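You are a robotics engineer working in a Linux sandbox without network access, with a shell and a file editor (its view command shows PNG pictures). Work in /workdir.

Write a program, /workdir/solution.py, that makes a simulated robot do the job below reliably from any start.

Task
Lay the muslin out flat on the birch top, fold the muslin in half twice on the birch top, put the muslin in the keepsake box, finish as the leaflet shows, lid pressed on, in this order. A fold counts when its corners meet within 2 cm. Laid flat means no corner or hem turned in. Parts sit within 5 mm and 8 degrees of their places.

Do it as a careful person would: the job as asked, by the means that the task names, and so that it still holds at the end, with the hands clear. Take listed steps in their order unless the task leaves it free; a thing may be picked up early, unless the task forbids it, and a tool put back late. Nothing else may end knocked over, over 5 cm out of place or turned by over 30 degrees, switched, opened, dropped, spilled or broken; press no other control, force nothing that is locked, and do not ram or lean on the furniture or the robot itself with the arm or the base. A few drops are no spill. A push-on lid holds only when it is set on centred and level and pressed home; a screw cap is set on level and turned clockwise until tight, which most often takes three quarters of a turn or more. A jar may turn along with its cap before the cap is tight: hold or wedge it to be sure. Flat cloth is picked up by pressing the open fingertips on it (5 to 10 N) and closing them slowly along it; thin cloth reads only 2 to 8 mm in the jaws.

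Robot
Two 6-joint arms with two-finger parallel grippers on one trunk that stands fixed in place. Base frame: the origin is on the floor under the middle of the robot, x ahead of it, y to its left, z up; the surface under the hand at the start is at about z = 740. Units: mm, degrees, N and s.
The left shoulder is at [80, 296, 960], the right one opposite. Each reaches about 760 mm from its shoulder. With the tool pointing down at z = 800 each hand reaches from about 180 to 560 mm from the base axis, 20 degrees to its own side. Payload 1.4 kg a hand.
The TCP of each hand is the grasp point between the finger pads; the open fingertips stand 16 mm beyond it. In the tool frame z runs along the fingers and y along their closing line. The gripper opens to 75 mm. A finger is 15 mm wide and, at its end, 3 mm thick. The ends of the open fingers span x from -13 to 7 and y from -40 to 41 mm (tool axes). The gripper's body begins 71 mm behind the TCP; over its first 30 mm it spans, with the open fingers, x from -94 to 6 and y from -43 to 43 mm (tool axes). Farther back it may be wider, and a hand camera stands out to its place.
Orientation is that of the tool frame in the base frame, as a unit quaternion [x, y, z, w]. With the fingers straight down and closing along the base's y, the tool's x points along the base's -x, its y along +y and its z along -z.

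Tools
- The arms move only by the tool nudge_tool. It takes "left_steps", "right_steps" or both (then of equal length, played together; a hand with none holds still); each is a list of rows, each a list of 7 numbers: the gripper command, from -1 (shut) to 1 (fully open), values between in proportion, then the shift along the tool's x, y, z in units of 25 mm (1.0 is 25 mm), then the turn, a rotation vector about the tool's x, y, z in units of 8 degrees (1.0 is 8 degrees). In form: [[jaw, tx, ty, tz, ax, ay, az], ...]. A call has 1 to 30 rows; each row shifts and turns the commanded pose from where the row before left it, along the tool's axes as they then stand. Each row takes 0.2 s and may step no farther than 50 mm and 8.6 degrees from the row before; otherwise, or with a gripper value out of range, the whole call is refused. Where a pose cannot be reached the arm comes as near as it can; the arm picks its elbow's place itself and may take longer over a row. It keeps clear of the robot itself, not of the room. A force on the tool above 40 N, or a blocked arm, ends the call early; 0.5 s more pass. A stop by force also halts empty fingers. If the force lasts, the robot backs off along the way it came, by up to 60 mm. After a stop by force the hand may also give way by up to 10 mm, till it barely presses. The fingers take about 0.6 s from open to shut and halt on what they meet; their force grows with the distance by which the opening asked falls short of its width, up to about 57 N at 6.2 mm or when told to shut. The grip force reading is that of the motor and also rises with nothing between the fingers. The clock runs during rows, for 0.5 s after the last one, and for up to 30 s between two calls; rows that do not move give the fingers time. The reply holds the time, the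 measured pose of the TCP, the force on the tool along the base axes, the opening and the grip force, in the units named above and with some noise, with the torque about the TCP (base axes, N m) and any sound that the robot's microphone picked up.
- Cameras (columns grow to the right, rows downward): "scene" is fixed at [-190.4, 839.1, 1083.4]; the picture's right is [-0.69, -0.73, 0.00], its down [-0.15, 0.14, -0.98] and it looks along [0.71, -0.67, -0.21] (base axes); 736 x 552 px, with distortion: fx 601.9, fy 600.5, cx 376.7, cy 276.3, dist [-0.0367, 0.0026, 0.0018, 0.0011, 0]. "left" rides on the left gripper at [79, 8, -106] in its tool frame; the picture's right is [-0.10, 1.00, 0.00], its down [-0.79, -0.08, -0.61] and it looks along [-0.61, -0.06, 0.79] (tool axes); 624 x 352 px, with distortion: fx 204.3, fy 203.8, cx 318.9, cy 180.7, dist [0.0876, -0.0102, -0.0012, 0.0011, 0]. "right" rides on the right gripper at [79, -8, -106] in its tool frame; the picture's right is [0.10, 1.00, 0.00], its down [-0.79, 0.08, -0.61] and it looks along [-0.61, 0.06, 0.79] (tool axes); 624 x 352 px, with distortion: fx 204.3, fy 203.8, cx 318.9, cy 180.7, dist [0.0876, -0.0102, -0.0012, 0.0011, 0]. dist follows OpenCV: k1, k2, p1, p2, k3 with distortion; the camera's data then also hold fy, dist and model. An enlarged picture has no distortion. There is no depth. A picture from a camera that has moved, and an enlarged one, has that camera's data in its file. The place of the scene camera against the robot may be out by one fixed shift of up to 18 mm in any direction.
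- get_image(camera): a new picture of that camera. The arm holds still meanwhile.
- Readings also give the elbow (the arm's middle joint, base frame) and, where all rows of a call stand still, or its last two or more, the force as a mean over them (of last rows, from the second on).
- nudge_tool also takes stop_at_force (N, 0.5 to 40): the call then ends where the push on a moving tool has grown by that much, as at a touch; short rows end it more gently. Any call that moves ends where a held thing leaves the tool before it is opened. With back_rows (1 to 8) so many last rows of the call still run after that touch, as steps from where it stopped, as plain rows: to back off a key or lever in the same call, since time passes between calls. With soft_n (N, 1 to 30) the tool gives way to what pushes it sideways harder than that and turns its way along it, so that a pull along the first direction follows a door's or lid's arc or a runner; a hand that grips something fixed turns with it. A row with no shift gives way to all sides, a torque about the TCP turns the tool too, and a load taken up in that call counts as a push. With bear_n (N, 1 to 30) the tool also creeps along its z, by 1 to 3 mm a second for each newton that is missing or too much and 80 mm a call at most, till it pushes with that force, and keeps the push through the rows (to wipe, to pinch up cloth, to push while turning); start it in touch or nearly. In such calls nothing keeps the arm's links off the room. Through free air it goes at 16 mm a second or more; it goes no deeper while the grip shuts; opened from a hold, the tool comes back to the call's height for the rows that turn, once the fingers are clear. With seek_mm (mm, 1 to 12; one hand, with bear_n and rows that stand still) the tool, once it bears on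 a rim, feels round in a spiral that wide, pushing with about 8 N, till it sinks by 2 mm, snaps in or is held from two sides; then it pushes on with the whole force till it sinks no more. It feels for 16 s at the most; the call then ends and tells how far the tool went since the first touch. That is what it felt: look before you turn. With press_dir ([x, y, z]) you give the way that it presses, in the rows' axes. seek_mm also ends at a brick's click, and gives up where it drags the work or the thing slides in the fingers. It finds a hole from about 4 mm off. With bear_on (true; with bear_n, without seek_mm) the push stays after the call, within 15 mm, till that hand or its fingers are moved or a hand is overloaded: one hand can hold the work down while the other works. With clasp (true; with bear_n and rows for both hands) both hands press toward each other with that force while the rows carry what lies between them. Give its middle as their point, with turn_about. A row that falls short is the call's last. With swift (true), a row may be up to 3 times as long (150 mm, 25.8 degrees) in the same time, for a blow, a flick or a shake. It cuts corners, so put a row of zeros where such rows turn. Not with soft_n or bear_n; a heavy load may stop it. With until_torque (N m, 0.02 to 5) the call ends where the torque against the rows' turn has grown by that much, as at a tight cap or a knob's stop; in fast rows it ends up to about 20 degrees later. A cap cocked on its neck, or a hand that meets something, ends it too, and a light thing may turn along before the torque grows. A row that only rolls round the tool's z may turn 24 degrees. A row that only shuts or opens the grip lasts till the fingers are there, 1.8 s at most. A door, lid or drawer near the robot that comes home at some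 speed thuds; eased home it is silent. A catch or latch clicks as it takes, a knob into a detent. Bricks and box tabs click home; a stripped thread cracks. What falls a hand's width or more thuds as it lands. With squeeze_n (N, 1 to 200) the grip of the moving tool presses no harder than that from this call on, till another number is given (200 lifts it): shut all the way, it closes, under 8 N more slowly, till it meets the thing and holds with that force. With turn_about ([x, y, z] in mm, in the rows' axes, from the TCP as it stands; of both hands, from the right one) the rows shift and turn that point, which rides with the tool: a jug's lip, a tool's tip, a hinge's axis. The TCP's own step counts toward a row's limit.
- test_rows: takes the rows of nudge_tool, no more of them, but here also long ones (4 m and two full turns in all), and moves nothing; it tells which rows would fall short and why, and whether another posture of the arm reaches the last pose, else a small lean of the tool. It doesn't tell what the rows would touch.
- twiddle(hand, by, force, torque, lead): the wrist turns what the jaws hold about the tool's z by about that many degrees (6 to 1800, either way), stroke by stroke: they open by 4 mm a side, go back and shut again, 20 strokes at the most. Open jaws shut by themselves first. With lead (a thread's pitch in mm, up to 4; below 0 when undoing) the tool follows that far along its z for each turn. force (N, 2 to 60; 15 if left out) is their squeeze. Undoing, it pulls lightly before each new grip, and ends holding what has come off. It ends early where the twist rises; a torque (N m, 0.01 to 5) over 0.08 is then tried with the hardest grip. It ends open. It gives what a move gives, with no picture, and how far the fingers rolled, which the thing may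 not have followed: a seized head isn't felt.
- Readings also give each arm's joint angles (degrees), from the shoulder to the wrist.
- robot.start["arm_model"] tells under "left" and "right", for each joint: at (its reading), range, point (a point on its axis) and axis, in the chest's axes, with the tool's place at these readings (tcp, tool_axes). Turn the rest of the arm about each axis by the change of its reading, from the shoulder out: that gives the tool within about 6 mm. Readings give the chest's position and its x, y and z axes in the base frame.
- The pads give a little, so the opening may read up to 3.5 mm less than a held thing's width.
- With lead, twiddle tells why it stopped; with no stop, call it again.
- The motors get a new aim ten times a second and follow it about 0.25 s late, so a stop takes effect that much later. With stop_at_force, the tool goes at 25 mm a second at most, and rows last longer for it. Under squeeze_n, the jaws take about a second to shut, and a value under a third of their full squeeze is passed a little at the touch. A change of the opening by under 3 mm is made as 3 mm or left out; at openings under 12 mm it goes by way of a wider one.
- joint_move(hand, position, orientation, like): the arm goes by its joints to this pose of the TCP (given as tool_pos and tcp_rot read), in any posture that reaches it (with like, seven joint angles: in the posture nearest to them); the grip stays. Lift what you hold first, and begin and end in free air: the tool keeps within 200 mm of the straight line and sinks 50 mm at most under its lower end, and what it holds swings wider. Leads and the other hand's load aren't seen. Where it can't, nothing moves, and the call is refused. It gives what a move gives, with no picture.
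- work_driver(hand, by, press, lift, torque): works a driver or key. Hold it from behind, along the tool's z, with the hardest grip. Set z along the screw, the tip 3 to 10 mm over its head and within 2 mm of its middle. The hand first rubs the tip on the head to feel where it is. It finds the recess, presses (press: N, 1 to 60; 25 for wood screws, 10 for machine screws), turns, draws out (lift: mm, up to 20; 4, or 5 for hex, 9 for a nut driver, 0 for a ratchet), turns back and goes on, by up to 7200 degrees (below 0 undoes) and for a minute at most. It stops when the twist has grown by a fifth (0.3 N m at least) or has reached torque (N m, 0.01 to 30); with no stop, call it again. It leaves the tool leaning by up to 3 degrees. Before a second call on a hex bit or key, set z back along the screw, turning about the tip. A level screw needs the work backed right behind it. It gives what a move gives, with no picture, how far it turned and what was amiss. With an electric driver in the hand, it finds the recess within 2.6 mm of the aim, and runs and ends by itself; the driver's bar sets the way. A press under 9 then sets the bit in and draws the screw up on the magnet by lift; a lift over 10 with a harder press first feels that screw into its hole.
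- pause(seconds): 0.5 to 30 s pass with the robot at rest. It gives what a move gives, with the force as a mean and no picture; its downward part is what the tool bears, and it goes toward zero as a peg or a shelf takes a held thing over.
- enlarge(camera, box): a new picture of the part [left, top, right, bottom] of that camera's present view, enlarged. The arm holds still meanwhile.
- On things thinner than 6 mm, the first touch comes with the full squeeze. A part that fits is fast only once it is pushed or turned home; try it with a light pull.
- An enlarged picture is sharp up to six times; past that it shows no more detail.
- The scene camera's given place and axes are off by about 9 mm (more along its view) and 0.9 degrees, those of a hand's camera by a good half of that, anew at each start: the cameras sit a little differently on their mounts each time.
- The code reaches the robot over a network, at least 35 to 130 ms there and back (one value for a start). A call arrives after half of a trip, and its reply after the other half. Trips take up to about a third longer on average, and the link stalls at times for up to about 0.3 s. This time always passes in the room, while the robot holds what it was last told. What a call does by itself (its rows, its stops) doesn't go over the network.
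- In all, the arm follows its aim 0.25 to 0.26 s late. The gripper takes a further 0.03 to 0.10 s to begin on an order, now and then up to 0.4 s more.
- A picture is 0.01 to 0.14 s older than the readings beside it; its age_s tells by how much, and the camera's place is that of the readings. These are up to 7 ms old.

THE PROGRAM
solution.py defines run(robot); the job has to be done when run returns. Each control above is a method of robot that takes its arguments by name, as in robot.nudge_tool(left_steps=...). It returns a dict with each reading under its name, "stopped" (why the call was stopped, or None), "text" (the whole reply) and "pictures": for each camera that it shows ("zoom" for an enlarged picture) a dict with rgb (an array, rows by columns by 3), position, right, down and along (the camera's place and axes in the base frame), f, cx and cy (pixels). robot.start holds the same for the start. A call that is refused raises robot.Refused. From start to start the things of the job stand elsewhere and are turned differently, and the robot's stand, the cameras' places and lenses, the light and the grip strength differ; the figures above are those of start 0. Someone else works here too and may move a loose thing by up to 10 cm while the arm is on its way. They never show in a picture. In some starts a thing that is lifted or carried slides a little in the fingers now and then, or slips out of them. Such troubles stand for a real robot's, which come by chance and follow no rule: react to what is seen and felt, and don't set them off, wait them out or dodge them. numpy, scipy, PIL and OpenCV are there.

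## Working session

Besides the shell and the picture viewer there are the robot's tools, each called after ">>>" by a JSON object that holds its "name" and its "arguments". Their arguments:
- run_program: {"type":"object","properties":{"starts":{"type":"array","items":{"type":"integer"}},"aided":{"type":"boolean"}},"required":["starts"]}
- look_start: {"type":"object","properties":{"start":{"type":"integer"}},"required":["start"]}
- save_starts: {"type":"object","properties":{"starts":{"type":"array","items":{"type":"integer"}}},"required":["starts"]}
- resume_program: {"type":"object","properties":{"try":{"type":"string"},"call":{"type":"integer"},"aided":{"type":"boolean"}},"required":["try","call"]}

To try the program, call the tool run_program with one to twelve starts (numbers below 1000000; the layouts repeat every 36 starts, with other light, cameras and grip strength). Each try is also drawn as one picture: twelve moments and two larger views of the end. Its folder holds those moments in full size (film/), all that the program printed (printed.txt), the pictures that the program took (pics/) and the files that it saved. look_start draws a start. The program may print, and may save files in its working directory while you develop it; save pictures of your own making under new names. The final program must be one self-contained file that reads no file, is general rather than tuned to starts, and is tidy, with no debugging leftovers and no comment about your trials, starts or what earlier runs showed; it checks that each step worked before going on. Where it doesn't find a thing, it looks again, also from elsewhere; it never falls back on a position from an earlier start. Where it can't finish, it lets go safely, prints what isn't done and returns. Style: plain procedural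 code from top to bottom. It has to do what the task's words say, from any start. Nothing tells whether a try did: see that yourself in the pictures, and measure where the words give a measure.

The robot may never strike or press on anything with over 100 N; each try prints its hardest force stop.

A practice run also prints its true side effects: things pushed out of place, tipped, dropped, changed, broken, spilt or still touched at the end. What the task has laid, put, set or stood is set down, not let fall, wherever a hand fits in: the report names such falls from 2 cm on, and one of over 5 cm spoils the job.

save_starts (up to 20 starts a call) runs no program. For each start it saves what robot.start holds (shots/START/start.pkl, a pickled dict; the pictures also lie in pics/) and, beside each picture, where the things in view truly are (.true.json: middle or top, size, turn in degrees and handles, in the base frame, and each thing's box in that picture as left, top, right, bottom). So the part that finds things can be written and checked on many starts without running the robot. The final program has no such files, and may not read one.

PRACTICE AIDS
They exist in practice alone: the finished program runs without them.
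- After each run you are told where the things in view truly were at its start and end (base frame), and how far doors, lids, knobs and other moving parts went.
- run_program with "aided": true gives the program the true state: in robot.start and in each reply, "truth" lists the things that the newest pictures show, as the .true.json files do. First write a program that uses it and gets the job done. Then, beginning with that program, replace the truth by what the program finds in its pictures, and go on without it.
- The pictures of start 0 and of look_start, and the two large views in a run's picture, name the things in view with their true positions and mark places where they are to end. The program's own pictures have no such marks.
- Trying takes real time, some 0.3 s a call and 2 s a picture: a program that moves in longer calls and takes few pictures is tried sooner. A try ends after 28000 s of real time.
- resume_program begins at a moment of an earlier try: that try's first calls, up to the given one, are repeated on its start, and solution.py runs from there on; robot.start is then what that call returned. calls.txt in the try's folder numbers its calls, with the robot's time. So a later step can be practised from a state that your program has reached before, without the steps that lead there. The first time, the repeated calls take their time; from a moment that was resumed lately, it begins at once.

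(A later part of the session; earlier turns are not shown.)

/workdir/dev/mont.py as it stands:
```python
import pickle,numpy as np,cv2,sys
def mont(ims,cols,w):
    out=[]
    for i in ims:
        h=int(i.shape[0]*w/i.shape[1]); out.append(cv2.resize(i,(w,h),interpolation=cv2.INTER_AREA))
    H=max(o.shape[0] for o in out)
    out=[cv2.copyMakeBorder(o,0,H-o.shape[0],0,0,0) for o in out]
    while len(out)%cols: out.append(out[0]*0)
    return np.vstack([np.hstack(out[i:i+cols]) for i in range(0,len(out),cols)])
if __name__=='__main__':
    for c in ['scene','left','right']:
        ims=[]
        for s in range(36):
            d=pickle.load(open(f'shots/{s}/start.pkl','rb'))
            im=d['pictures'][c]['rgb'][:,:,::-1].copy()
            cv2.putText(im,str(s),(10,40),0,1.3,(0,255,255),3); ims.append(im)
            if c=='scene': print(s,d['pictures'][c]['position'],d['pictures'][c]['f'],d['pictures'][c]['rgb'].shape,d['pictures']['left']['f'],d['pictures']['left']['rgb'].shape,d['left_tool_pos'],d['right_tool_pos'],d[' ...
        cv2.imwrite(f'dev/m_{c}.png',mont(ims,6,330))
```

```bash
cd /workdir; cat src/p5_brink.py; cat dev/dbg.py dev/x1.py dev/x3.py dev/c5.py dev/c6.py dev/c7.py
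```

```text
# ---------------------------------------------------------------- folding at the table's edge

SCOOP_UP = [(62, -8, 75), (52, -40, 75), (10, -40, 75), (9, -3, 75), (7, -1, 18)]
FOLD_UP = [(0, 16, 1), (.03, 31, 1), (.08, 47, .96), (.14, 61, .84), (.22, 74, .64), (.31, 84, .36), (.4, 91, .04), (.5, 94, -.3)]
COMB = [(10, -32, 75), (19, -17, 75), (20, 0, 75)]
HOLD = 80.                                          # how far from the first crease the strip's end is held
FOLD_OVER = [(.58, 90, 26), (.66, 84, 34), (.74, 76, 43), (.82, 66, 51), (.89, 55, 57), (.95, 42, 57), (1, 24, 57)]
STOW_UP = [(0, 20, 1), (15, 60, .9), (35, 110, .75), (50, 170, .6), (60, 235, .5)]
STOW_DOWN = [(-28, 235, -25), (-33, 200, -33), (-33, 175, -35), (-22, 145, -35), (-2, 120, -35), (18, 95, -35), (38, 70, -33),
             (54, 50, -30), (62, 34, -26)]


def brink(along, out=0.):
    """A point at the table's left edge, or that far beyond it."""
    return placed([along, out, 0], STATE['brink'])


def find_brink():
    """Finds the table's left edge, where the light top gives way to the darker floor."""
    STATE['brink'] = STATE['home'][0] + [-145, 165, 0], turn(30 * Z)
    view = look('left', brink(110, -40), 20, 200)
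    grid = ground((110, 0), (160, 120), 0, 1.)
    level = cv2.GaussianBlur(np.log(sample(view['rgb'][..., 1], project(view, placed(grid, STATE['brink']))) + .05), (0, 0), 1.5)
    points = grid[np.arange(len(grid)), np.argmin(np.gradient(level, axis=1), 1), :2]
    slope, offset = theilslopes(points[:, 1], points[:, 0], method='joint')[:2]
    say('   brink', slope, offset, np.median(abs(points @ [-slope, 1] - offset)))
    if np.median(abs(points @ [-slope, 1] - offset)) > 3:
        raise RuntimeError("the table's edge was not found")
    STATE['brink'] = brink(0, offset), turn((30 + bearing([1, slope])) * Z)


def watch_muslin(spot):
    """The left hand's views of the muslin from two sides of that spot, and its outline."""
    views = [look('left', np.maximum(spot, [TRUNK_FRONT + 130, 0, 0]), yaw, 190) for yaw in (-50, 30)]
    return views, muslin_outline(views, spot)


def folded(edge, folds, yaw, slack=22):
    """Whether the outline is that of the muslin folded in half so many times."""
    if edge is None:
        return False
    excess = rectangle(edge, yaw)[1] - [MUSLIN / 2, MUSLIN / folds]
    return np.all(abs(excess) < slack) and spread(edge) > .4 / folds


def creases(views, edge):
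    """The area of the lines that show well within the outline, where a layer ends short or is turned back."""
    grid = ground(edge.mean(0), (220, 220), TABLE + 5, 1.)
    inner = cv2.distanceTransform(filled(edge, grid), cv2.DIST_L2, 5) > 12
    levels = [np.log(sample(view['rgb'][..., 1], project(view, grid)) + .05) for view in views]
    slopes = [np.hypot(*np.gradient(cv2.GaussianBlur(level, (0, 0), 1.5))) for level in levels]
    return np.sum(inner & (np.max(slopes, 0) > .017))


def draw_muslin(edge, folds, yaw, goal, goal_yaw):
    """Drags the folded muslin, which faces about along yaw, till it faces along goal_yaw with its lead at the goal.

    The strip's lead is its left end, and the packet's is where the corners meet. It is reckoned from the opposite
    side, since what hangs over the table's edge looks shorter than it is.
    """
    lead = (0, 1) if folds == 1 else (1, -1)
    for attempt in range(8):
        if not folded(edge, folds, yaw, 35):
            break
        (middle, rotation), size = rectangle(edge, yaw)
        point = middle + rotation[:, :2] @ (([MUSLIN / 2 + 4, MUSLIN / folds + 8] - size / 2) * lead)
        yaw = bearing(rotation[:, 0])
        spin = wrap(goal_yaw - yaw)
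        off = np.r_[((point - goal) @ STATE['brink'][1])[:2], spin]
        say('   off', off, size)
        if np.all(abs(off) < np.multiply([12, 5, 7 * folds], 1 + attempt / 6)):
            return edge
        way = goal + turn(spin * Z) @ (middle - point) - middle
        if folds == 1:
            stops, spots = [(0 * X, 0), (way, spin)], np.outer([60, 30, 0], np.sign(way @ rotation[:, 1]) * rotation[:, 1])
        else:
            stops, spots = [(0 * X, 0), (min(way[0] + 20, 0) * X, 0), (way, spin)], np.outer([0, 20, 35], X)
        if not any(drag_muslin([(middle + run + turn(angle * Z) @ spot, angle) for run, angle in stops]) for spot in spots):
            break
        edge, yaw = watch_muslin(middle + way)[1], yaw + spin
    return None


def swing_packet(edge, yaw, goal_yaw):
    """Turns the packet by drawing it round in an arc, with the fingers pressing its corners together. Gives its outline."""
    middle, rotation = rectangle(edge, yaw)[0]
    yaw = bearing(rotation[:, 0])
    for aside in (60, 100):
        pivot = middle + 60 * heading(yaw - 45) - aside * Y
        arc = [(pivot + 98 * heading(yaw - 45 + angle), angle) for angle in np.linspace(0, goal_yaw - yaw, 10)]
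        if drag_muslin([(middle + 50 * heading(yaw - 45), 0)] + arc, 34):
            return watch_muslin(pivot + 48 * heading(goal_yaw - 45))[1]
    return None


def tipped(ends, lean, stance):
    """The left hand's pose with its fingers' ends there, leant to the right about the way that it faces."""
    yaw, pitch = stance[1:3]
    rotation = turn(lean * heading(yaw)) @ downward(yaw, pitch)
    return ends - rotation @ [0, 0, FINGERTIP], rotation


def scooping(spot, stance, out, z, width):
    """The leant pose, opened that wide, in which the lower finger's end is so far beyond and above that spot."""
    z = max(z, 16 + 75 * np.sin(np.radians(stance[3])))
    position, rotation = tipped(spot + out * heading(stance[1] + 90) + z * Z, stance[3], stance)
    return position + width / 2 * np.sign(rotation[2, 1]) * rotation[:, 1], rotation


def choose_stance(depth, way_on, wanted):
    """Where along the edge, and with what yaw, pitch and lean, the left hand can take an overhang and go on from it.

    The muslin's middle, which lies depth from the edge, must be clear of the trunk, and its side clear of the box.
    """
    options = [(along, yaw, pitch, lean) for along in range(55, 106, 10) for yaw in range(6, 31, 4)
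               for pitch in range(0, 26, 5) for lean in (-56, -50, -42, -34)]
    for stance in sorted(options, key=lambda stance: np.linalg.norm(np.subtract(stance, wanted) / [15, 6, 10, 6])):
        along, yaw = stance[:2]
        poses = [scooping(brink(along), stance, *step) for step in SCOOP_UP]
        poses += [tipped(brink(along) - back * heading(yaw + 90) + z * Z, lean, stance) for back, z, lean in way_on]
        room = along + 2.7 * (yaw - 30) < 82 and (brink(along) - depth * heading(yaw + 90))[0] > TRUNK_FRONT + 40
        if room and all(reachable('left', pose, 4) for pose in poses):
            return stance
    raise RuntimeError("the table's edge is out of reach")


def take_overhang(point, stance, comb=()):
    """Lifts the overhang on one finger, where the line through that point crosses the edge, and shuts the other on it.

    On its way up the finger may comb outward, which straightens a corner that droops.
    """
    out, beyond = heading(stance[1] + 90), STATE['brink'][1][:, 1]
    spot = point + (brink(0) - point) @ beyond / (out @ beyond) * out
    aside, below, under, level, shut = (scooping(spot, stance, *step) for step in SCOOP_UP)
    move('left', leaning('left', *tipped(spot + 45 * out + 50 * Z, .6 * stance[3], stance)), aside, below, jaw=75, step=20)
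    home_in({'left': below}, 2); closeup('left', 130)
    for pose in [under] + [scooping(spot, stance, *step) for step in comb] + [level]:
        move('left', corrected('left', pose, 1), step=8)
    closeup('left', 130)
    for part in np.linspace(0, 1, 4)[1:]:
        move('left', corrected('left', between(level, shut, part), 1), jaw=75 + part * (SCOOP_UP[-1][2] - 75), step=6)
    closeup('left', 130)
    grip(['left'], 0); closeup('left', 130); say('   took', opening('left'), (ends_at('left') - spot) @ turn(stance[1] * Z), stance); muslin('took')
    if holding('left') and opening('left') < 8:
        return True
    grip(['left'], 30)
    shift('left', 50 * out + 30 * Z, step=15)
    lift(['left'], 70)
    return False


def strip_end(guess, axes, side):
    """Looks down on the strip's left (1) or right (-1) end. Gives the point that is to be held there, or to lie there."""
    edge = muslin_outline([picture('left')], guess)
    if edge is None:
        return guess
    local = (edge - guess) @ axes
    beside = local[(abs(side * local[:, 1] + 25) < 15) & (abs(local[:, 0] + HOLD) < 25), 0]
    end = local[(abs(local[:, 0] + HOLD - 100) < 20) & (abs(local[:, 1]) < 25), 1]
    say('   end', side, len(beside), len(end), [np.median(beside) + HOLD, np.median(end)], 'at', guess)
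    return guess + axes @ [np.median(beside) + HOLD, np.median(end), 0] if min(len(beside), len(end)) > 8 else guess


def strip_ends(edge, yaw):
    """The points of the strip's left and right end that lie on the line along which it is held."""
    found = corners(edge, yaw)
    return [found[-1, hand][0] + HOLD * unit(found[1, hand][0] - found[-1, hand][0]) for hand in HANDS]


def fold_again(edge):
    """Draws the strip's left end over the table's edge, takes it there, and turns it over onto the right end.

    Gives views of the muslin then, its outline, and the way that it faces.
    """
    stance = choose_stance(110, [(222 * part, z, lean) for part, z, lean in FOLD_OVER], (70, 26, 12, -52))
    along, yaw, pitch, lean = stance
    length = distance(*strip_ends(edge, 0))
    for _ in range(3):
        edge = draw_muslin(edge, 1, yaw / 2, brink(along, 31), yaw)
        if edge is None:
            break
        left, right = strip_ends(edge, yaw)
        axes = turn((bearing(left - right) - 90) * Z)
        stance = along, bearing(axes[:, 0]), pitch, lean
        if take_overhang(left, stance):
            start = at_height(placed(FINGERTIP * Z, where('left')), TABLE)
            lap = np.array([(start - left) @ axes[:, 0], length - (start - right) @ axes[:, 1] - 6, 0])

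            def arc(end, way):
                return [leaning('left', *tipped(start + part * (end + axes @ lap - start) + z * Z, angle, stance))
                        for part, z, angle in way]

            play({'left': arc(right, [(part, z, share * lean) for part, z, share in FOLD_UP] + FOLD_OVER[:3])}, rest=2); muslin('mid')
            right = strip_end(right, axes, -1); closeup('left', 300)
            poses = arc(right, FOLD_OVER[3:])
            play({'left': poses})
            home_in({'left': poses[-1]}, 1.5); muslin('down'); closeup('left', 200); picture('left'); DBG['axes'] = axes; say('   ends', left, right, 'length', length, 'seen lap', (left - start) @ axes[:, 1], 'lap', lap, 'start', start, 'final', ends_at('left'), 'yaw', stance[1])
            let_go(['left'], -axes[:, 1])
            return *watch_muslin(right + 68 * axes[:, 1]), stance[1]
        edge = watch_muslin((left + right) / 2)[1]
    return [], None, yaw


def stow_muslin(edge, yaw):
    """Draws the packet's four corners over the table's edge, takes them together, and lays the packet in the box."""
    stance = choose_stance(56, [(back, z, -45 * share) for back, z, share in STOW_UP], (55, 26, 12, -52))
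    facing = stance[1] + 135
    edge = swing_packet(edge, yaw, facing)
    for _ in range(3):
        edge = draw_muslin(edge, 2, facing, brink(stance[0], 44), facing)
        if edge is None:
            break
        corner, inward, _ = corners(edge, facing)[1, 'right']
        stance = stance[0], bearing(inward) + 90, *stance[2:]
        if take_overhang(corner, stance, COMB):
            start = placed(FINGERTIP * Z, where('left')); meet('took')
            play({'left': [leaning('left', *tipped(start + back * inward + z * Z, share * stance[3], stance))
                           for back, z, share in STOW_UP]}, rest=2); muslin('hung'); meet('hung'); closeup('left', 300)
            way = 0, bearing(THINGS['box'][1][:, 0]) + 45, 20
            move('left', *(leaning('left', *tipped(THINGS['box'][0] - 6 * heading(way[1]) + run * heading(way[1] + 90) + z * Z, lean, way))
                           for run, z, lean in STOW_DOWN), step=22); muslin('laid'); meet('laid'); closeup('left', 300); say('   laid at', ends_at('left') - THINGS['box'][0])
            held = holding('left')
            grip(['left'], 24)
            shift('left', 12 * heading(way[1] + 90) + 26 * Z, step=10)
            lift(['left'], 90, step=30)
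            return held
        edge = watch_muslin(corner + 96 * inward)[1]
    return False


# ================= development layer
import pickle, time, traceback
np.set_printoptions(precision=1, suppress=True, linewidth=220)
DBG = {'views': [], 'calls': 0, 'truth': {}, 'marks': {}}
def say(*a):
    if 'out' not in DBG: DBG['out'] = open('out.txt', 'w')
    print(f"[{DBG['calls']} t{STATE['reply']['time_s']:.0f}]", *a, file=DBG['out'], flush=True)
def callers(): return [f.name for f in traceback.extract_stack() if f.name not in ('<module>', 'run', 'main', 'call', 'callers', 'as_view', 'picture', '<listcomp>', 'play')][-5:]
class Proxy:
    def __init__(self, robot): self.robot = robot; self.start = robot.start; self.Refused = robot.Refused; self.note(robot.start)
    def note(self, r):
        if 'truth' in r: DBG['truth'].update({t['name']: t for t in r['truth']})
    def __getattr__(self, name):
        def call(**k):
            try: r = getattr(self.robot, name)(**k)
            except self.Refused as e: say('  REFUSED', name, str(e)[:200], callers()); raise
            DBG['calls'] += 1; self.note(r)
            if name in ('nudge_tool', 'joint_move', 'pause'):
                odd = [l[:230] for l in r['text'].split('\n') if not l.startswith(('left_', 'right_', 'chest', 'time_s', 'truth', 'head', 'stops so far')) and 'joints allow' not in l]
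                if odd: say('  !!', name, odd, callers(), *[(h, joints(h, AIM[h]), np.array(r[h + '_joint angles'])) for h in HANDS if h + '_steps' in k])
            return r
        return call
_as_view = as_view
def as_view(hand, shot):
    v = _as_view(hand, shot)
    DBG['views'].append(dict({k: w for k, w in v.items() if k != 'rgb'}, png=cv2.imencode('.png', shot['rgb'])[1], gain=BALANCE[hand], call=DBG['calls'],
        tag=callers(), truth=dict(DBG['truth']), things=dict(THINGS), jaw=JAW.get(hand), t=STATE['reply']['time_s']))
    return v
def muslin(tag=''):
    m = DBG['truth'].get('muslin', {})
    say(tag, 'muslin', ' '.join(f'({c[0]:.0f},{c[1]:.0f},{c[2] - 740:.0f})' for c in m.get('own_corners', [])), m.get('lies_open'), m.get('top_z'), {k: v for k, v in m.items() if 'fold' in k})
    return np.array(m.get('own_corners'))
def state(hand, tag=''):
    r = STATE['reply']; say(' ', tag, hand, where(hand)[0], 'aim', aimed(hand)[0], 'F', r.get(hand + '_mean force', r[hand + '_wrist_force']), 'w', opening(hand), r[hand + '_grip_force'])
def mark(name):
    DBG['marks'][name] = pickle.dumps(dict(call=DBG['calls'], AIM=AIM, JAW=JAW, ERROR=ERROR, THINGS=THINGS, BALANCE=BALANCE, MOUNT=MOUNT, STATE={k: v for k, v in STATE.items() if k not in ('robot', 'reply')})); say('MARK', name)
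def restore(robot, blob):
    d = pickle.loads(blob); STATE.update(robot=robot, reply=robot.start)
    for k in ('AIM', 'JAW', 'ERROR', 'THINGS', 'BALANCE', 'MOUNT', 'STATE'): globals()[k].update(d[k])
_run = run
def run(robot):
    t = time.time()
    try: main(Proxy(robot))
    except Exception: say(traceback.format_exc()); print('EXC', traceback.format_exc().split('\n')[-2])
    finally:
        say('end; real', round(time.time() - t))
        pickle.dump(dict(views=DBG['views'], error=ERROR, things=THINGS, mount=MOUNT, marks=DBG['marks'], state={k: v for k, v in STATE.items() if k not in ('robot', 'reply')}, extra=DBG.get('extra')), open('log.pkl', 'wb'))
def T(name): return np.array(DBG['truth'][name]['centre'])
def variant(options):
    import os
    for i in range(len(options)):
        try: os.mkdir(f'/workdir/dev/q/{i}'); return options[i]
        except FileExistsError: pass
    return options[0]
def zoom_at(hand, p, half=40):
    v = picture(hand); u = project(v, np.array(p, float)); b = np.clip([u[0] - half, u[1] - half * .56, u[0] + half, u[1] + half * .56], 0, [623, 351, 623, 351])
    as_view(hand, STATE['robot'].enlarge(camera=hand, box=[int(x) for x in b])['pictures']['zoom']); DBG['views'][-1]['zoom'] = 1; del DBG['views'][-2]
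NAMES = {'box': 'keepsake box', 'lid': 'keepsake lid', 'tray': 'little tray', 'tin': 'tooth tin', 'brick': 'toy brick'}
def report(name, tag='truth'):
    t = DBG['truth'].get(NAMES[name]); b = DBG['truth'].get('keepsake box')
    if t and b: say('   ', tag, name, np.array(t['centre']) - b['centre'], t['yaw'], t['tilt'], t['foot_top_z'], 'box', b['centre'], b['yaw'])
def off_truth(name):
    t = DBG['truth'].get(NAMES[name])
    if not t or name not in THINGS: return ''
    c = placed([0, 0, {'lid': 23.5}.get(name, SIZE[name][2] / 2)], THINGS[name])
    return f"err {c - t['centre']} yaw {wrap(bearing(THINGS[name][1][:, 0]) - t['yaw'] - 90, SYMMETRY[name]):.1f} tilt {np.degrees(np.arccos(THINGS[name][1][2, 2])):.0f}/{t['tilt']}"
def logged(name, after=None):
    f = globals()[name]
    def g(*a, **k):
        r = f(*a, **k); (after or (lambda r, *a, **k: say(' ', name, '->', r if isinstance(r, (bool, type(None))) else '.', [x for x in a if isinstance(x, (str, tuple, bool, int, float, np.floating)) and np.isscalar(x)])))(r, *a, **k); return r
    globals()[name] = g
def slant(R):
    yaw = bearing(R[:, 1]) - 90; z = turn(-yaw * Z) @ R[:, 2]; return np.round([yaw, np.degrees(np.arcsin(z[0])), np.degrees(np.arcsin(z[1]))])
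logged('recognise', lambda r, name, *a: say('  recognise', name, r, round(float(STATE['match']), 2), STATE.get('fit'), off_truth(name)))
logged('plan', lambda r, hand, name, *a: say('   plan', hand, name, r and (r[0][0], slant(r[0][1]), r[1:3]), off_truth(name), STATE.get('fit')))
logged('take', lambda r, hand, name, *a: say('  take', hand, name, bool(r), opening(hand), STATE.get('grasp', [0])[0]))
for n in ('set_down', 'pack'): logged(n)
def _seen(r):
    views, edge = r; STATE['n'] = STATE.get('n', -1) + 1; muslin('look %d' % STATE['n']); mark('look%d' % STATE['n'])
    try: g = ('gaps', np.array([c[2] for c in corners(edge).values()]).round(), 'off')
    except Exception: g = ()
    say('   area %.2f' % spread(edge), 'size', rectangle(edge)[1], *(g if is_square(edge) or folded(edge, 1, 0) or folded(edge, 2, 0) else ('tips', [(t[0][:2].round().astype(int).tolist(), round(float(t[2]), 1)) for t in tips(views, edge)])))
    if DBG.get('meet'): meet(DBG.pop('meet'))
def grips(): return [(opening(h), STATE['reply'][h + '_grip_force']) for h in HANDS]
def meet(tag):
    if 'muslin' not in DBG['truth']: return
    C = np.array(DBG['truth']['muslin']['own_corners']); D = np.linalg.norm(C[:, None] - C, axis=-1); say('MEET', tag, D[np.triu_indices(4, 1)].round())
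logged('see_muslin', _seen)
logged('pinch', lambda r, p, *a, **k: say('  pinch', r, grips(), *[(q[0].round(), round(bearing(-q[1][:, 0])), round(np.degrees(np.arccos(-q[1][2, 2])))) for q in p.values()]))
logged('hang', lambda r, *a: (say('  span %.0f' % span(), grips())))
logged('flatten', lambda r, *a: (say('FLAT'), mark('flat')))
logged('fold_once', lambda r, *a: (say('  fold_once ->', r), DBG.update(meet='once')))
logged('fold_again', lambda r, *a: (say('  fold_again ->', r[1] is not None and (rectangle(*r[1:])[1], np.array([c[2] for c in corners(*r[1:]).values()]).round(), 'creases', creases(*r[:2]))), meet('twice'), mark('twice')))
logged('watch_muslin', lambda r, *a: (muslin('watch'), meet('watch')))
logged('stowed', lambda r, *a: (say('  stowed ->', r), muslin('in'), meet('stowed'), mark('stowed')))
logged('clear_lane', lambda r: mark('lane'))
logged('put_in_place', lambda r, name: (mark(name), say('DONE', name)))
for n in ('shake_out', 'fetch_muslin', 'stow_muslin'): logged(n)
0 and logged('press_down', lambda r, hands: say('   pressed', [(round(where(h)[0][2] - 756), round(aimed(h)[0][2] - where(h)[0][2])) for h in hands]))

def fold_error(tag, axes):
    C = np.array(DBG['truth']['muslin']['own_corners']); say('ERR', tag, ((C - C.mean(0)) @ axes).round().astype(int).tolist())
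logged('fold_again', lambda r, *a: 'axes' in DBG and fold_error('twice', DBG['axes']))
def ends_at(hand): return placed([0, 0, FINGERTIP], where(hand))
def closeup(hand, half=50): zoom_at(hand, ends_at(hand) + 8 * Z, half)
def note(hand, hem, u, t):
    c = (ends_at(hand) - hem) @ u; w = opening(hand); R = where(hand)[1]
    say('    ', t, 'outer %.1f inner %.1f w %.1f z %.1f aim-u %.1f aim-z %.1f slope %.1f' % (c - w / 2, c + w / 2, w, ends_at(hand)[2] - 740, (aimed(hand)[0] - where(hand)[0]) @ u, (aimed(hand)[0] - where(hand)[0])[2], np.degrees(np.arcsin((R[:, 1] * np.sign(R[:, 1] @ u))[2]))))
    if t in ('down', 'up') or t == 'close' and 20 < w < 29: closeup(hand, 70)
```

```bash
cd /workdir; cat src/p4_parts.py
```

```text
# ---------------------------------------------------------------- finding the parts

STANDING = (10, 10, 2, 4, 4, 10)                    # how far a pose may be off: shifts and turns
FALLEN = (15, 15, 12, 15, 15, 15)
LEVEL = (15, 15, .7, .1, .1, 10)
IN_HAND = (4, 4, 3, 5, 5, 5)


def over(name, points, margin=0.):
    """Which points lie within a thing's outline, seen from above."""
    return np.all(abs((points - THINGS[name][0]) @ THINGS[name][1])[..., :2] < np.divide(SIZE[name][:2], 2) + margin, -1)


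def resting_heights(name, points):
    """About how high a thing would stand at these points."""
    if name == 'box':
        return np.full(points.shape[:-1], TABLE)
    in_box = {'lid': 62, 'tray': 38}.get(name) or np.where('tray' in THINGS and over('tray', points), 44, 14)
    return TABLE + np.where(over('box', points), in_box, 3)


def roundness(view, pixels, radius):
    """How well the picture's edges run round each point of a grid, at that many cells from it."""
    slopes = [np.gradient(cv2.GaussianBlur(np.log(sample(view['rgb'][..., i], pixels) + .1), (0, 0), .6)) for i in (0, 2)]
    field = sum((a + 1j * b) ** 2 for a, b in slopes) / (sum(a * a + b * b for a, b in slopes) + .002)
    local = ground((0, 0), (24, 24), 0, 1)[..., :2] @ [1, 1j]
    ring = (abs(abs(local) - radius) < .8) * np.exp(2j * np.angle(local))
    return sum(cv2.filter2D(part(field), -1, part(ring) / abs(ring).sum()) for part in (np.real, np.imag))


def search(name, views, target):
    """The pose in which a thing best explains the views, best near target, and how well (up to 1)."""
    size, step, own = np.array(SIZE[name]), 6. if COLOUR[name] == 'blue' else 2.5, COLOUR[name]
    grid = ground(target if name == 'box' else STATE['home'][0] + [55, -320, 0], (430, 970), TABLE, step)
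    grid[..., 2] = resting_heights(name, grid)
    pixels = [project(view, grid + size[2] * (.5 if name == 'brick' else .95) * Z) for view in views]
    others = {'blue': ['wood'], 'red': ['wood', 'white', 'blue', 'green']}.get(own, ['wood', 'blue', 'green', 'red'])
    votes = np.array([np.where(sample(colour(view, own), at) > 0, 1, -1 * np.any(
        [sample(colour(view, hue), at) > 0 for hue in others], 0)) for view, at in zip(views, pixels)])
    evidence = np.float32(votes.sum(0) / np.maximum(abs(votes).sum(0), 1))
    alike = {'box': 'lid', 'lid': 'box', 'tin': 'tray'}.get(name)
    if alike and not over('box', THINGS['tray' if name == 'tin' else 'lid'][0], 108 * (name != 'tin')):
        evidence[over(alike, grid)] = 0
    local, matches = ground((0, 0), [2 * step * np.ceil(size.max() * .75 / step + 6)] * 2, 0, step), {}
    for yaw in range(0, SYMMETRY[name], 6 if size.max() > 100 else 15):
        beyond = np.max((abs(local @ turn(yaw * Z)) - size / 2)[..., :2], -1) + step * (name == 'tin')
        inside, ring = beyond < 0, (beyond > 2 * step) & (beyond < 5 * step)
        pattern = np.float32(inside / inside.sum() - ring / ring.sum()) / 2
        matches[yaw] = cv2.filter2D(evidence, -1, pattern, borderType=cv2.BORDER_CONSTANT)
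    if name == 'tin':
        rings = [cv2.dilate(roundness(view, at, size[0] / 2 / step), np.ones((3, 3))) for view, at in zip(views, pixels)]
        matches[0] = np.where(over('box', grid), np.mean(rings, 0) * (evidence > 0) * .8, matches[0])
    unlikely = np.maximum(distance(grid, target) - 120, 0) / 700
    yaw = max(matches, key=lambda yaw: np.max(matches[yaw] - unlikely))
    best = np.argmax(matches[yaw] - unlikely)
    return (grid.reshape(-1, 3)[best], turn(wrap(yaw, SYMMETRY[name]) * Z)), matches[yaw].flat[best]


def fit(name, views, pose, spread, reaches=(9, 7, 5, 3, 3)):
    """Moves a pose until the thing's outline lies on its borders, in the last view's frame. None if they don't bear it out."""
    spread = np.r_[spread, .4, 1.5 * np.tile(BACKLASH, len(views) - 1)]
    x = np.zeros(len(spread))

    def eyes(x):
        return [camera(view, None, play) for view, play in zip(views, [*x[7:].reshape(-1, 6), 0])]

    def view_gaps(x):
        return [gaps(view, part, nudged(pose, x), eye) + x[6] for view, part, eye in zip(views, seen, eyes(x))]

    for reach in reaches:
        seen = [seen_borders(view, name, nudged(pose, x), eye, reach) for view, eye in zip(views, eyes(x))]
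        x = improve(lambda x: (np.concatenate(view_gaps(x)), x / spread), x, reach / 5)
    counts = [np.sum(abs(gap) < 1.2) for gap in view_gaps(x)]
    STATE['fit'] = [int(c) for c in counts], [len(g) for g in view_gaps(x)], round(float(x[6]), 2)
    return nudged(pose, x) if counts[-1] >= 18 and min(counts) >= 8 and sum(counts) >= 20 * len(views) else None


def look(hand, target, yaw, back=135):
    """A picture, taken facing about along yaw, that shows the target just short of the fingertips."""
    tries = [(splay, pitch, roll) for splay in range(-45, 46, 15) for pitch in range(-32, 50, 8) for roll in (0, 12, 24)]
    for splay, pitch, roll in sorted(tries, key=lambda option: np.dot(np.square(option), (1, 1, 2))):
        rotation = downward(yaw + splay, pitch, -roll)
        pose = target - rotation @ [25 - back / 3, 0, back], rotation
        if reachable(hand, pose, 5) and clear(pose, 75, 20):
            move(hand, pose, jaw=75, rest=2)
            break
    return picture(hand)


def doubt(name, pose):
    return LEVEL if name == 'box' else FALLEN if over('box', pose[0], SIZE[name][1] / 2) else STANDING


def recognise(name, views, target):
    pose, match = search(name, views, target)
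    STATE['match'] = match
    guesses = [(pose[0], turn(yaw * Z) @ pose[1]) for yaw in range(0, 180, 45 if name == 'brick' else 180) if match > .5]
    if name != 'box' and name in THINGS and over('box', THINGS[name][0]):
        guesses.append(THINGS[name])
    fits = list(filter(None, (fit(name, views, guess, doubt(name, guess)) for guess in guesses)))
    if fits:
        THINGS[name] = max(fits, key=lambda pose: sum(len(seen_borders(view, name, pose, camera(view), 2)[0]) for view in views))
    return bool(fits)


def locate(hand, name):
    """Looks for a thing where it was last seen and then all over the hand's side. Gives the views that show it."""
    home = STATE['home'][0]
    places = [(THINGS[name][0] + SIZE[name][2] / 2 * Z, 200 if COLOUR[name] == 'blue' else 135)] if name in THINGS else []
    places += [(home + [x, y, 0], 200) for y in {'left': (-260, 0), 'right': (-620, -340)}[hand] for x in (180, 30)]
    for target, back in places:
        views = [look(hand, target, azimuth(hand, target) / 2 + splay, back) for splay in (-20, 20)]
        if recognise(name, views, target):
            return views
    return None


# ---------------------------------------------------------------- carrying the parts

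GRIPS = {                                           # how high the fingers end; the thing's width at each yaw of the hand
    'tray': (7, {0: 49.3, 180: 49.3}), 'brick': (13, {0: 25, 90: 45, 180: 25, 270: 45}),
    'tin': (12, dict.fromkeys(range(0, 360, 15), 41)), 'lid': (27, dict.fromkeys(range(0, 360, 15), 27.5))}


def upright(pose):
    return pose[0], turn(bearing(pose[1][:, 0]) * Z)


def facing(rotation):
    return bearing(rotation[:, 1]) - 90


def grasp_options(hand, name, final):
    """Ways of taking a thing, each with a cost: the hand's pose, the thing's width there, and the opening."""
    (height, widths), (position, rotation) = GRIPS[name], THINGS[name]
    for side, width in widths.items():
        yaw = bearing(rotation[:, 0]) + side
        away, crosswise = wrap(yaw - azimuth(hand, position)), width > min(widths.values())
        if abs(away) > 115 or final and crosswise:
            continue
        ends = placed(height * Z, THINGS[name]) - 8 * (name == 'tray') * heading(yaw)
        cost = 400 * crosswise + (wrap(yaw) if final else away / 2) ** 2 / 10
        for pitch in range(-40, 41, 5):
            for roll in (0, -8, 8, -16, 16, -24, 24):
                axes = downward(yaw, pitch, roll)
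                for room, extra in ((26, 0), (14, 300)):
                    yield cost + extra + pitch ** 2 + 6 * roll ** 2, (ends - axes @ [0, 0, FINGERTIP], axes), width, min(width + room, 75)


def plan(hand, name, goal, final):
    """A way of taking a thing, and the thing's pose at the goal, that the arm reaches with room to spare."""
    start = upright(THINGS[name])
    period = SYMMETRY[name] if final or COLOUR[name] in ('blue', 'white') else 15

    def free(pose, jaw):
        return reachable(hand, pose, 5) and reachable(hand, (pose[0] + 45 * Z, pose[1]), 2) and clear(pose, jaw, 3, name)

    for _, grasp, width, jaw in sorted(grasp_options(hand, name, final), key=lambda option: option[0]):
        if free(grasp, jaw):
            spins = [goal[1] @ turn(k * Z) @ start[1].T for k in range(0, 360, period)]
            spin = min(spins, key=lambda spin: abs(wrap(facing(spin @ grasp[1]) - (not final) * azimuth(hand, goal[0]) / 2)))
            end = goal[0] + spin @ (grasp[0] - start[0]), spin @ grasp[1]
            if reachable(hand, end, 5) if final else free(end, jaw):
                return grasp, width, jaw, (goal[0], spin @ start[1])
    return None


def lower(hand, pose, beyond=0.):
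    """Lowers the hand in short steps to that pose, or beyond it, till it is held up. Gives how much too high it stays."""
    before = where(hand)[0][2], aimed(hand)[0][2]
    while aimed(hand)[0][2] > before[1] - 13:
        z = where(hand)[0][2]
        rest = z - pose[0][2] + beyond
        step = min(rest, np.clip(rest - 30, 4, 12))
        if rest < 1.5 or not move(hand, corrected(hand, (at_height(pose[0], z - step), pose[1])), step=8):
            break
        if where(hand)[0][2] < before[0] - 2:
            before = where(hand)[0][2], aimed(hand)[0][2]
    return where(hand)[0][2] - pose[0][2]


def holds(hand):
    return JAW[hand] == 0 and abs(opening(hand) + 1 - STATE['width']) < 4.5


def note_grasp(hand, pose):
    position, rotation = where(hand)
    STATE['grasp'] = rotation.T @ (pose[0] - position), rotation.T @ pose[1]


def in_hand(hand):
    """Where the held thing is."""
    pose = where(hand)
    return placed(STATE['grasp'][0], pose), pose[1] @ STATE['grasp'][1]


def hand_for(pose, above=0.):
    """The hand's pose that brings the held thing to that pose, or so far above it."""
    rotation = pose[1] @ STATE['grasp'][1].T
    return pose[0] + above * Z - rotation @ STATE['grasp'][0], rotation


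def release(hand, room):
    """Stops pressing, opens the fingers by that much beyond the thing's width, and lifts them off it."""
    if aimed(hand)[0][2] < where(hand)[0][2] - 4:
        move(hand, where(hand), step=12)
    grip([hand], min(STATE['width'] + room, 75))
    lift([hand], 30, step=10)
    lift([hand], 60)


def take(hand, name, goal, final=False):
    """Finds a thing and takes it. Gives the pose that it is to have at the goal, or None."""
    views = locate(hand, name)
    way = views and plan(hand, name, goal, final)
    if not way:
        return None
    grasp, _, jaw, _ = way
    move(hand, raised(hand, grasp, 100), raised(hand, grasp, 50), jaw=jaw, rest=2)
    seen = fit(name, views + [picture(hand)], THINGS[name], doubt(name, THINGS[name]), (5, 3, 3))
    if not seen:
        return None
    THINGS[name] = seen
    grasp, STATE['width'], jaw, goal = plan(hand, name, goal, final) or way
    move(hand, raised(hand, grasp, 50), raised(hand, grasp, 30), step=20, jaw=jaw)
    if lower(hand, grasp) < 5:
        grip([hand], 0)
        note_grasp(hand, upright(seen))
    if holds(hand):
        return goal
    release(hand, jaw - STATE['width'])
    return None


def carry(hand, name, *poses):
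    """Moves the hand through these poses. False, with the hand lifted, if the thing has slipped out of it."""
    for pose in poses:
        move(hand, leaning(hand, *pose), step=22)
        position, rotation = upright(in_hand(hand))
        THINGS[name] = at_height(position, resting_heights(name, position)), rotation
        if not holds(hand):
            release(hand, 20)
            return False
    return True


def set_down(hand, name, goal):
    """Carries the held thing low over the table to that pose and sets it down."""
    height = 90 if over('box', THINGS[name][0], SIZE[name][1] / 2) else 42
    up = at_height(aimed(hand)[0], hand_for(goal, height)[0][2]), aimed(hand)[1]
    if not carry(hand, name, up, hand_for(goal, height), hand_for(goal, 18)):
        return False
    lower(hand, hand_for(goal), 12)
    release(hand, 20)
    THINGS[name] = goal
    return True


def bring(name, spot):
    """Sets a thing down at that spot, with the hand on its side or else with the other one."""
    for attempt in range(7):
        hand = HANDS[bool(THINGS[name][0][1] < STATE['middle'][1] + 50) != (attempt % 3 == 2)]
        goal = take(hand, name, (spot, np.eye(3)))
        done = goal and set_down(hand, name, goal)
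        park(hand)
        if done:
            return
    raise RuntimeError(f'the {name} could not be moved')


# ---------------------------------------------------------------- packing

SEATS = {'tray': (70.8, 0, 36), 'tin': (69.5, 0, 39.5), 'brick': (69, 81.2, 39.5), 'lid': (0, 0, 55)}
HOVER = {'tray': 48, 'tin': 30, 'brick': 30, 'lid': 42}


def seat(name, like=None):
    """A part's place in the box, turned as nearly like that pose as its symmetry allows."""
    yaw = wrap(bearing(THINGS['box'][1][:, 0]), 90)
    spin = 0 if like is None else bearing(like[1][:, 0]) - yaw
    position = placed(SEATS[name], (THINGS['box'][0], turn(yaw * Z)))
    return position, turn((yaw + spin - wrap(spin, SYMMETRY[name])) * Z)


def look_at_held(name):
    """Notes from a picture how the held part truly sits in the hand. Gives that view."""
    view = picture('left')
    seen = fit(name, [view], in_hand('left'), IN_HAND)
    if seen:
        note_grasp('left', seen)
    say('    held', bool(seen), STATE['fit'], STATE['grasp'][0])
    return view


def insert(name, goal):
    """Lines the held part up over its place and lowers it. True if it has come down all the way."""
    for _ in range(4):
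        home_in({'left': hand_for(goal, HOVER[name])}, .8, 2)
        THINGS['box'] = fit('box', [look_at_held(name)], THINGS['box'], (1.5, 4, .5, .1, .1, 1)) or THINGS['box']
        goal = seat(name, goal)
        say('   off', in_hand('left')[0] - goal[0], turn_vector(in_hand('left')[1] @ goal[1].T), 'box', STATE['fit'], THINGS['box'][0])
        if np.all(abs(in_hand('left')[0] - goal[0])[:2] < [2, .6]) or not holds('left'):
            break
    short = 4 * (name == 'brick')                   # the fingers don't fit into the brick's compartment
    high = holds('left') and lower('left', hand_for(goal, short), 0 if short else 10)
    say('   lowered', high, in_hand('left')[0] - goal[0]); picture('left'); report(name)
    return holds('left') and -7 < high < 3.5


def hook_lid(goal):
    """Lowers the tilted lid's near right corner past the box's, draws it against the box, and levels it there."""
    def hand_at(across, height, tilt):
        return hand_for((goal[0] + [across, across, height], turn(tilt * unit(X - Y)) @ goal[1]))

    move('left', hand_at(-6, 42, 5))
    home_in({'left': hand_at(-6, 42, 5)}, 2, 2)
    look_at_held('lid')
    lower('left', hand_at(-6, 19, 5))
    say('   hook', in_hand('left')[0] - goal[0], turn_vector(in_hand('left')[1] @ goal[1].T)); picture('left'); report('lid')
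    for way in ((-2, 19, 5), (2, 19, 5), (5, 19, 5), (6, 16, 4), (7, 13, 2.5), (8, 10, 1), (9, 7, 0), (9, 4, 0)):
        move('left', corrected('left', hand_at(*way)), step=8)
        say('    way', way, in_hand('left')[0] - goal[0], turn_vector(in_hand('left')[1] @ goal[1].T))
    high = holds('left') and lower('left', (at_height(where('left')[0], hand_at(0, 0, 0)[0][2]), hand_at(0, 0, 0)[1]), 10)
    say('   lowered', high, in_hand('left')[0] - goal[0]); picture('left'); report('lid')
    THINGS['box'] = at_height(in_hand('left')[0], TABLE), THINGS['box'][1]
    return holds('left') and high < 2


def press_home():
    """Pushes the held lid down, harder and harder, until it snaps on."""
    for _ in range(8):
        if STATE['snapped'] or not shift('left', -8 * Z, step=8, rest=1):
            break
    say('   pressed', where('left')[0] - aimed('left')[0], STATE['reply']['left_wrist_force'])
    return STATE['snapped']


def seated(name):
    """Whether the part is seen to sit in its place."""
    views = [look('left', seat(name)[0] + SIZE[name][2] * Z, yaw, 170 if name == 'lid' else 120) for yaw in (-25, 15)]
    THINGS['box'] = fit('box', views, THINGS['box'], LEVEL) or THINGS['box']
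    goal = seat(name)
    seen = fit(name, views, goal, (3, 3, 4, 6, 6, 4), (6, 4, 3, 3))
    say('   seated?', STATE['fit'], seen and (seen[0] - goal[0], turn_vector(seen[1] @ goal[1].T))); report(name, 'PACKED')
    THINGS[name] = seen or goal
    return bool(seen) and np.linalg.norm(seen[0] - goal[0]) < 5 and np.linalg.norm(turn_vector(seen[1] @ goal[1].T)) < 7


def pack(name):
    """Takes a part with the left hand and sets it in its place. True if it then sits there."""
    goal = take('left', name, seat(name), True)
    if not goal:
        return False
    hover = hand_for(goal, 97 - SEATS[name][2])
    if not carry('left', name, raised('left', aimed('left'), 25)):
        return False
    look_at_held(name)
    beside = hover[0] + (placed([0, -125 - SIZE[name][1] / 2, 0], THINGS['box']) - goal[0])[1] * Y
    if not carry('left', name, (beside, hover[1]), hover):
        return False
    for _ in range(3):
        if not carry('left', name, hand_for(goal, HOVER[name])):
            return False
        if hook_lid(goal) and press_home() if name == 'lid' else insert(name, goal):
            release('left', 6)
            return seated(name) and (name != 'lid' or STATE['snapped'])
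    if holds('left'):
        set_down('left', name, (STATE['middle'], goal[1]))
    return False


def put_in_place(name):
    for _ in range(6):
        if distance(THINGS[name][0], STATE['middle']) > 40:
            bring(name, STATE['middle'])
        locate('left', 'box')
        done = pack(name) or over('box', THINGS[name][0]) and name != 'lid' and seated(name)
        park('left')
        if done:
            return
    raise RuntimeError(f'the {name} is not in its place')
```

```bash
cd /workdir/dev; cat u1.py 2>/dev/null | head -40; echo ----; cat u2.py | head -50; echo ----; cat off.py; echo ---; cat t96.py; ls -d ../tries/* 2>/dev/null | tail -3; ls ..
```

```text
from off import *
rows=[]; KEYS=None
for run in (125,126,127):
  for r in runs(run):
    L=pickle.load(open(r+'/log.pkl','rb')); ERROR.update(L['error']); MOUNT.update(L['mount']); STATE.update(L['state']); O=[v for v in L['views'] if 'see_muslin' in v['tag']]
    KEYS=[k for k in O[0] if k not in ('rgb','truth','things') and not isinstance(O[0][k],dict)]
    for k in range(len(O)//2):
        views=[dict(v,rgb=cv2.imdecode(v['png'],1)*v['gain']) for v in O[2*k:2*k+2]]; m=views[1]['truth']['muslin']; e=muslin_outline(views,lane(120))
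        if e is None or m['lies_open']<.4: continue
        rows.append(dict(tag=f'{run}.{sno(r)}.{k}',e=e,C=np.array(m['own_corners'],float),open=m['lies_open'],top=m['top_z'],lane=STATE['lane'].copy(),error={h:ERROR[h].copy() for h in HANDS},t=views[0]['t'],
           views=[{k:v[k] for k in v if k in KEYS} for v in views]))
pickle.dump(rows,open('u1.pkl','wb')); print(len(rows))
----
from off import *
rows=pickle.load(open('u1.pkl','rb'))
def prep(r):
    ERROR.update(r['error']); STATE['lane']=r['lane']
    return [dict(v,rgb=cv2.imdecode(v['png'],1)*v['gain']) for v in r['views']]
def shade(view,spot):
    grid = ground(spot, (90, 90), TABLE + 2, 1.)
    pixels = project(view, grid)
    green = cv2.erode(np.uint8(sample(colour(view, 'green'), pixels) > 0), np.ones((5, 5), np.uint8)) > 0
    level, near = sample(view['rgb'][..., 1], pixels), green & (distance(grid, spot) < 30)
    return np.percentile(level[near], 3)/np.median(level[green]) if near.sum()>100 else 1
if __name__=='__main__':
  out=[]
  for r in rows:
    e=r['e']
    if not is_square(e): continue
    V=prep(r); G=corners(e); Lc=corners(e,0,.35); cs=[]
    for key,(p,inw,gap) in G.items():
        i=np.argmin(distance(r['C'],p)); d=r['C'][i]-p
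        cs.append((key[0],gap,Lc[key][2],shade(V[key[1]=='left'],p+gap*inw),shade(V[key[1]!='left'],p+gap*inw),d@inw,abs(np.cross(d,inw)[2]),d[2]))
    out.append((r['tag'],r['open'],spread(e),bool(hem_curls(V,e)),bool(in_lane(e)),np.array(cs)))
  pickle.dump(out,open('u2.pkl','wb'))
----
import sys,pickle,json,glob; sys.path.insert(0,'/workdir/dev')
import sol
from sol import *
from mont import mont
np.set_printoptions(precision=1,suppress=True,linewidth=220)
def truth(s):
    T={}
    for c in ['scene','left','right']:
        for t in json.load(open(f'/workdir/shots/{s%36}/pics/000_{c}.true.json'))['things']: T.setdefault(t['name'],t)
    return T
def load(run):
    L=pickle.load(open(run+'/log.pkl','rb')); ERROR.update({h:np.r_[e,0,0,0][:15] for h,e in L['error'].items()}); THINGS.update(L['things']); MOUNT.update(L['mount'])
    for v in L['views']: v['rgb']=cv2.imdecode(v['png'],1)*v['gain']
    return L['views']
def bgr(v): return np.clip(v['rgb'][:,:,::-1]*135,0,255).astype(np.uint8).copy()
def top(v,mid=(440,50),size=(400,400),z=743,step=1):
    u=project(v,ground(mid,size,z,step)).astype(np.float32); return cv2.remap(bgr(v),u[...,0],u[...,1],cv2.INTER_LINEAR)[::-1,::-1].copy()
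def label(im,t): cv2.putText(im,str(t),(4,16),0,.55,(0,255,255),2); return im
def runs(n): return sorted(glob.glob(f'/workdir/runs/{int(n):03d}_start*'),key=lambda r:int(r.split('start')[-1]))
def sno(r): return int(r.split('start')[-1])
def load10(r):
    V=load(r); e,t=pickle.load(open(r+'/cal.pkl','rb')); ERROR.update(e); THINGS.update(t); return V
---
import re,glob,numpy as np,sys
np.set_printoptions(precision=0,suppress=True,linewidth=200)
def cs(l): return np.array([[float(x) for x in m] for m in re.findall(r'\((-?\d+),(-?\d+),(-?\d+)\)',l)])
for run in sys.argv[1].split(','):
  for r in sorted(glob.glob(f'../runs/{run}_start*')):
    L=open(r+'/out.txt').read().split('\n')
    for i,l in enumerate(L):
        if 'fold hangs' in l:
            H=cs(l); p=[x for x in L[:i] if '  pinch ' in x][-1]; C=cs([x for x in L[:i] if ' look ' in x and 'muslin' in x][-1]); A=[x for x in L[i:] if ' look ' in x and 'muslin' in x]
            if not A: continue
            A=cs(A[0]); P=[[float(x) for x in m] for m in re.findall(r'array\(\[ *(-?[\d.]+), *(-?[\d.]+), *[\d.]+\]\), (-?\d+)',p)]; held=re.findall(r'\((\d\.\d), ([\d.]+)\)',p)
            out=[]
            for h,side in enumerate((1,-1)):
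                idx=np.argsort(-side*C[:,1])[:2]; n,f=idx[np.argsort(C[idx,0])]
                out.append('%s dF %3.0f dN %3.0f (zN %2.0f zF %2.0f) hang %3.0f %3.0f lay %3.0f dy %3.0f w %s'%('LR'[h],C[f,0]-P[h][0],P[h][0]-C[n,0],C[n,2],C[f,2],H[f,2]-H[n,2],H[f,0]-H[n,0],A[n,0]-A[f,0],side*(A[n,1]-A[f,1]),held[h][0]))
            print(r[8:11],'%2s'%r.split('start')[1],' | '.join(out))
__pycache__
dev
pics
runs
shots
solution.py
src
start0
```

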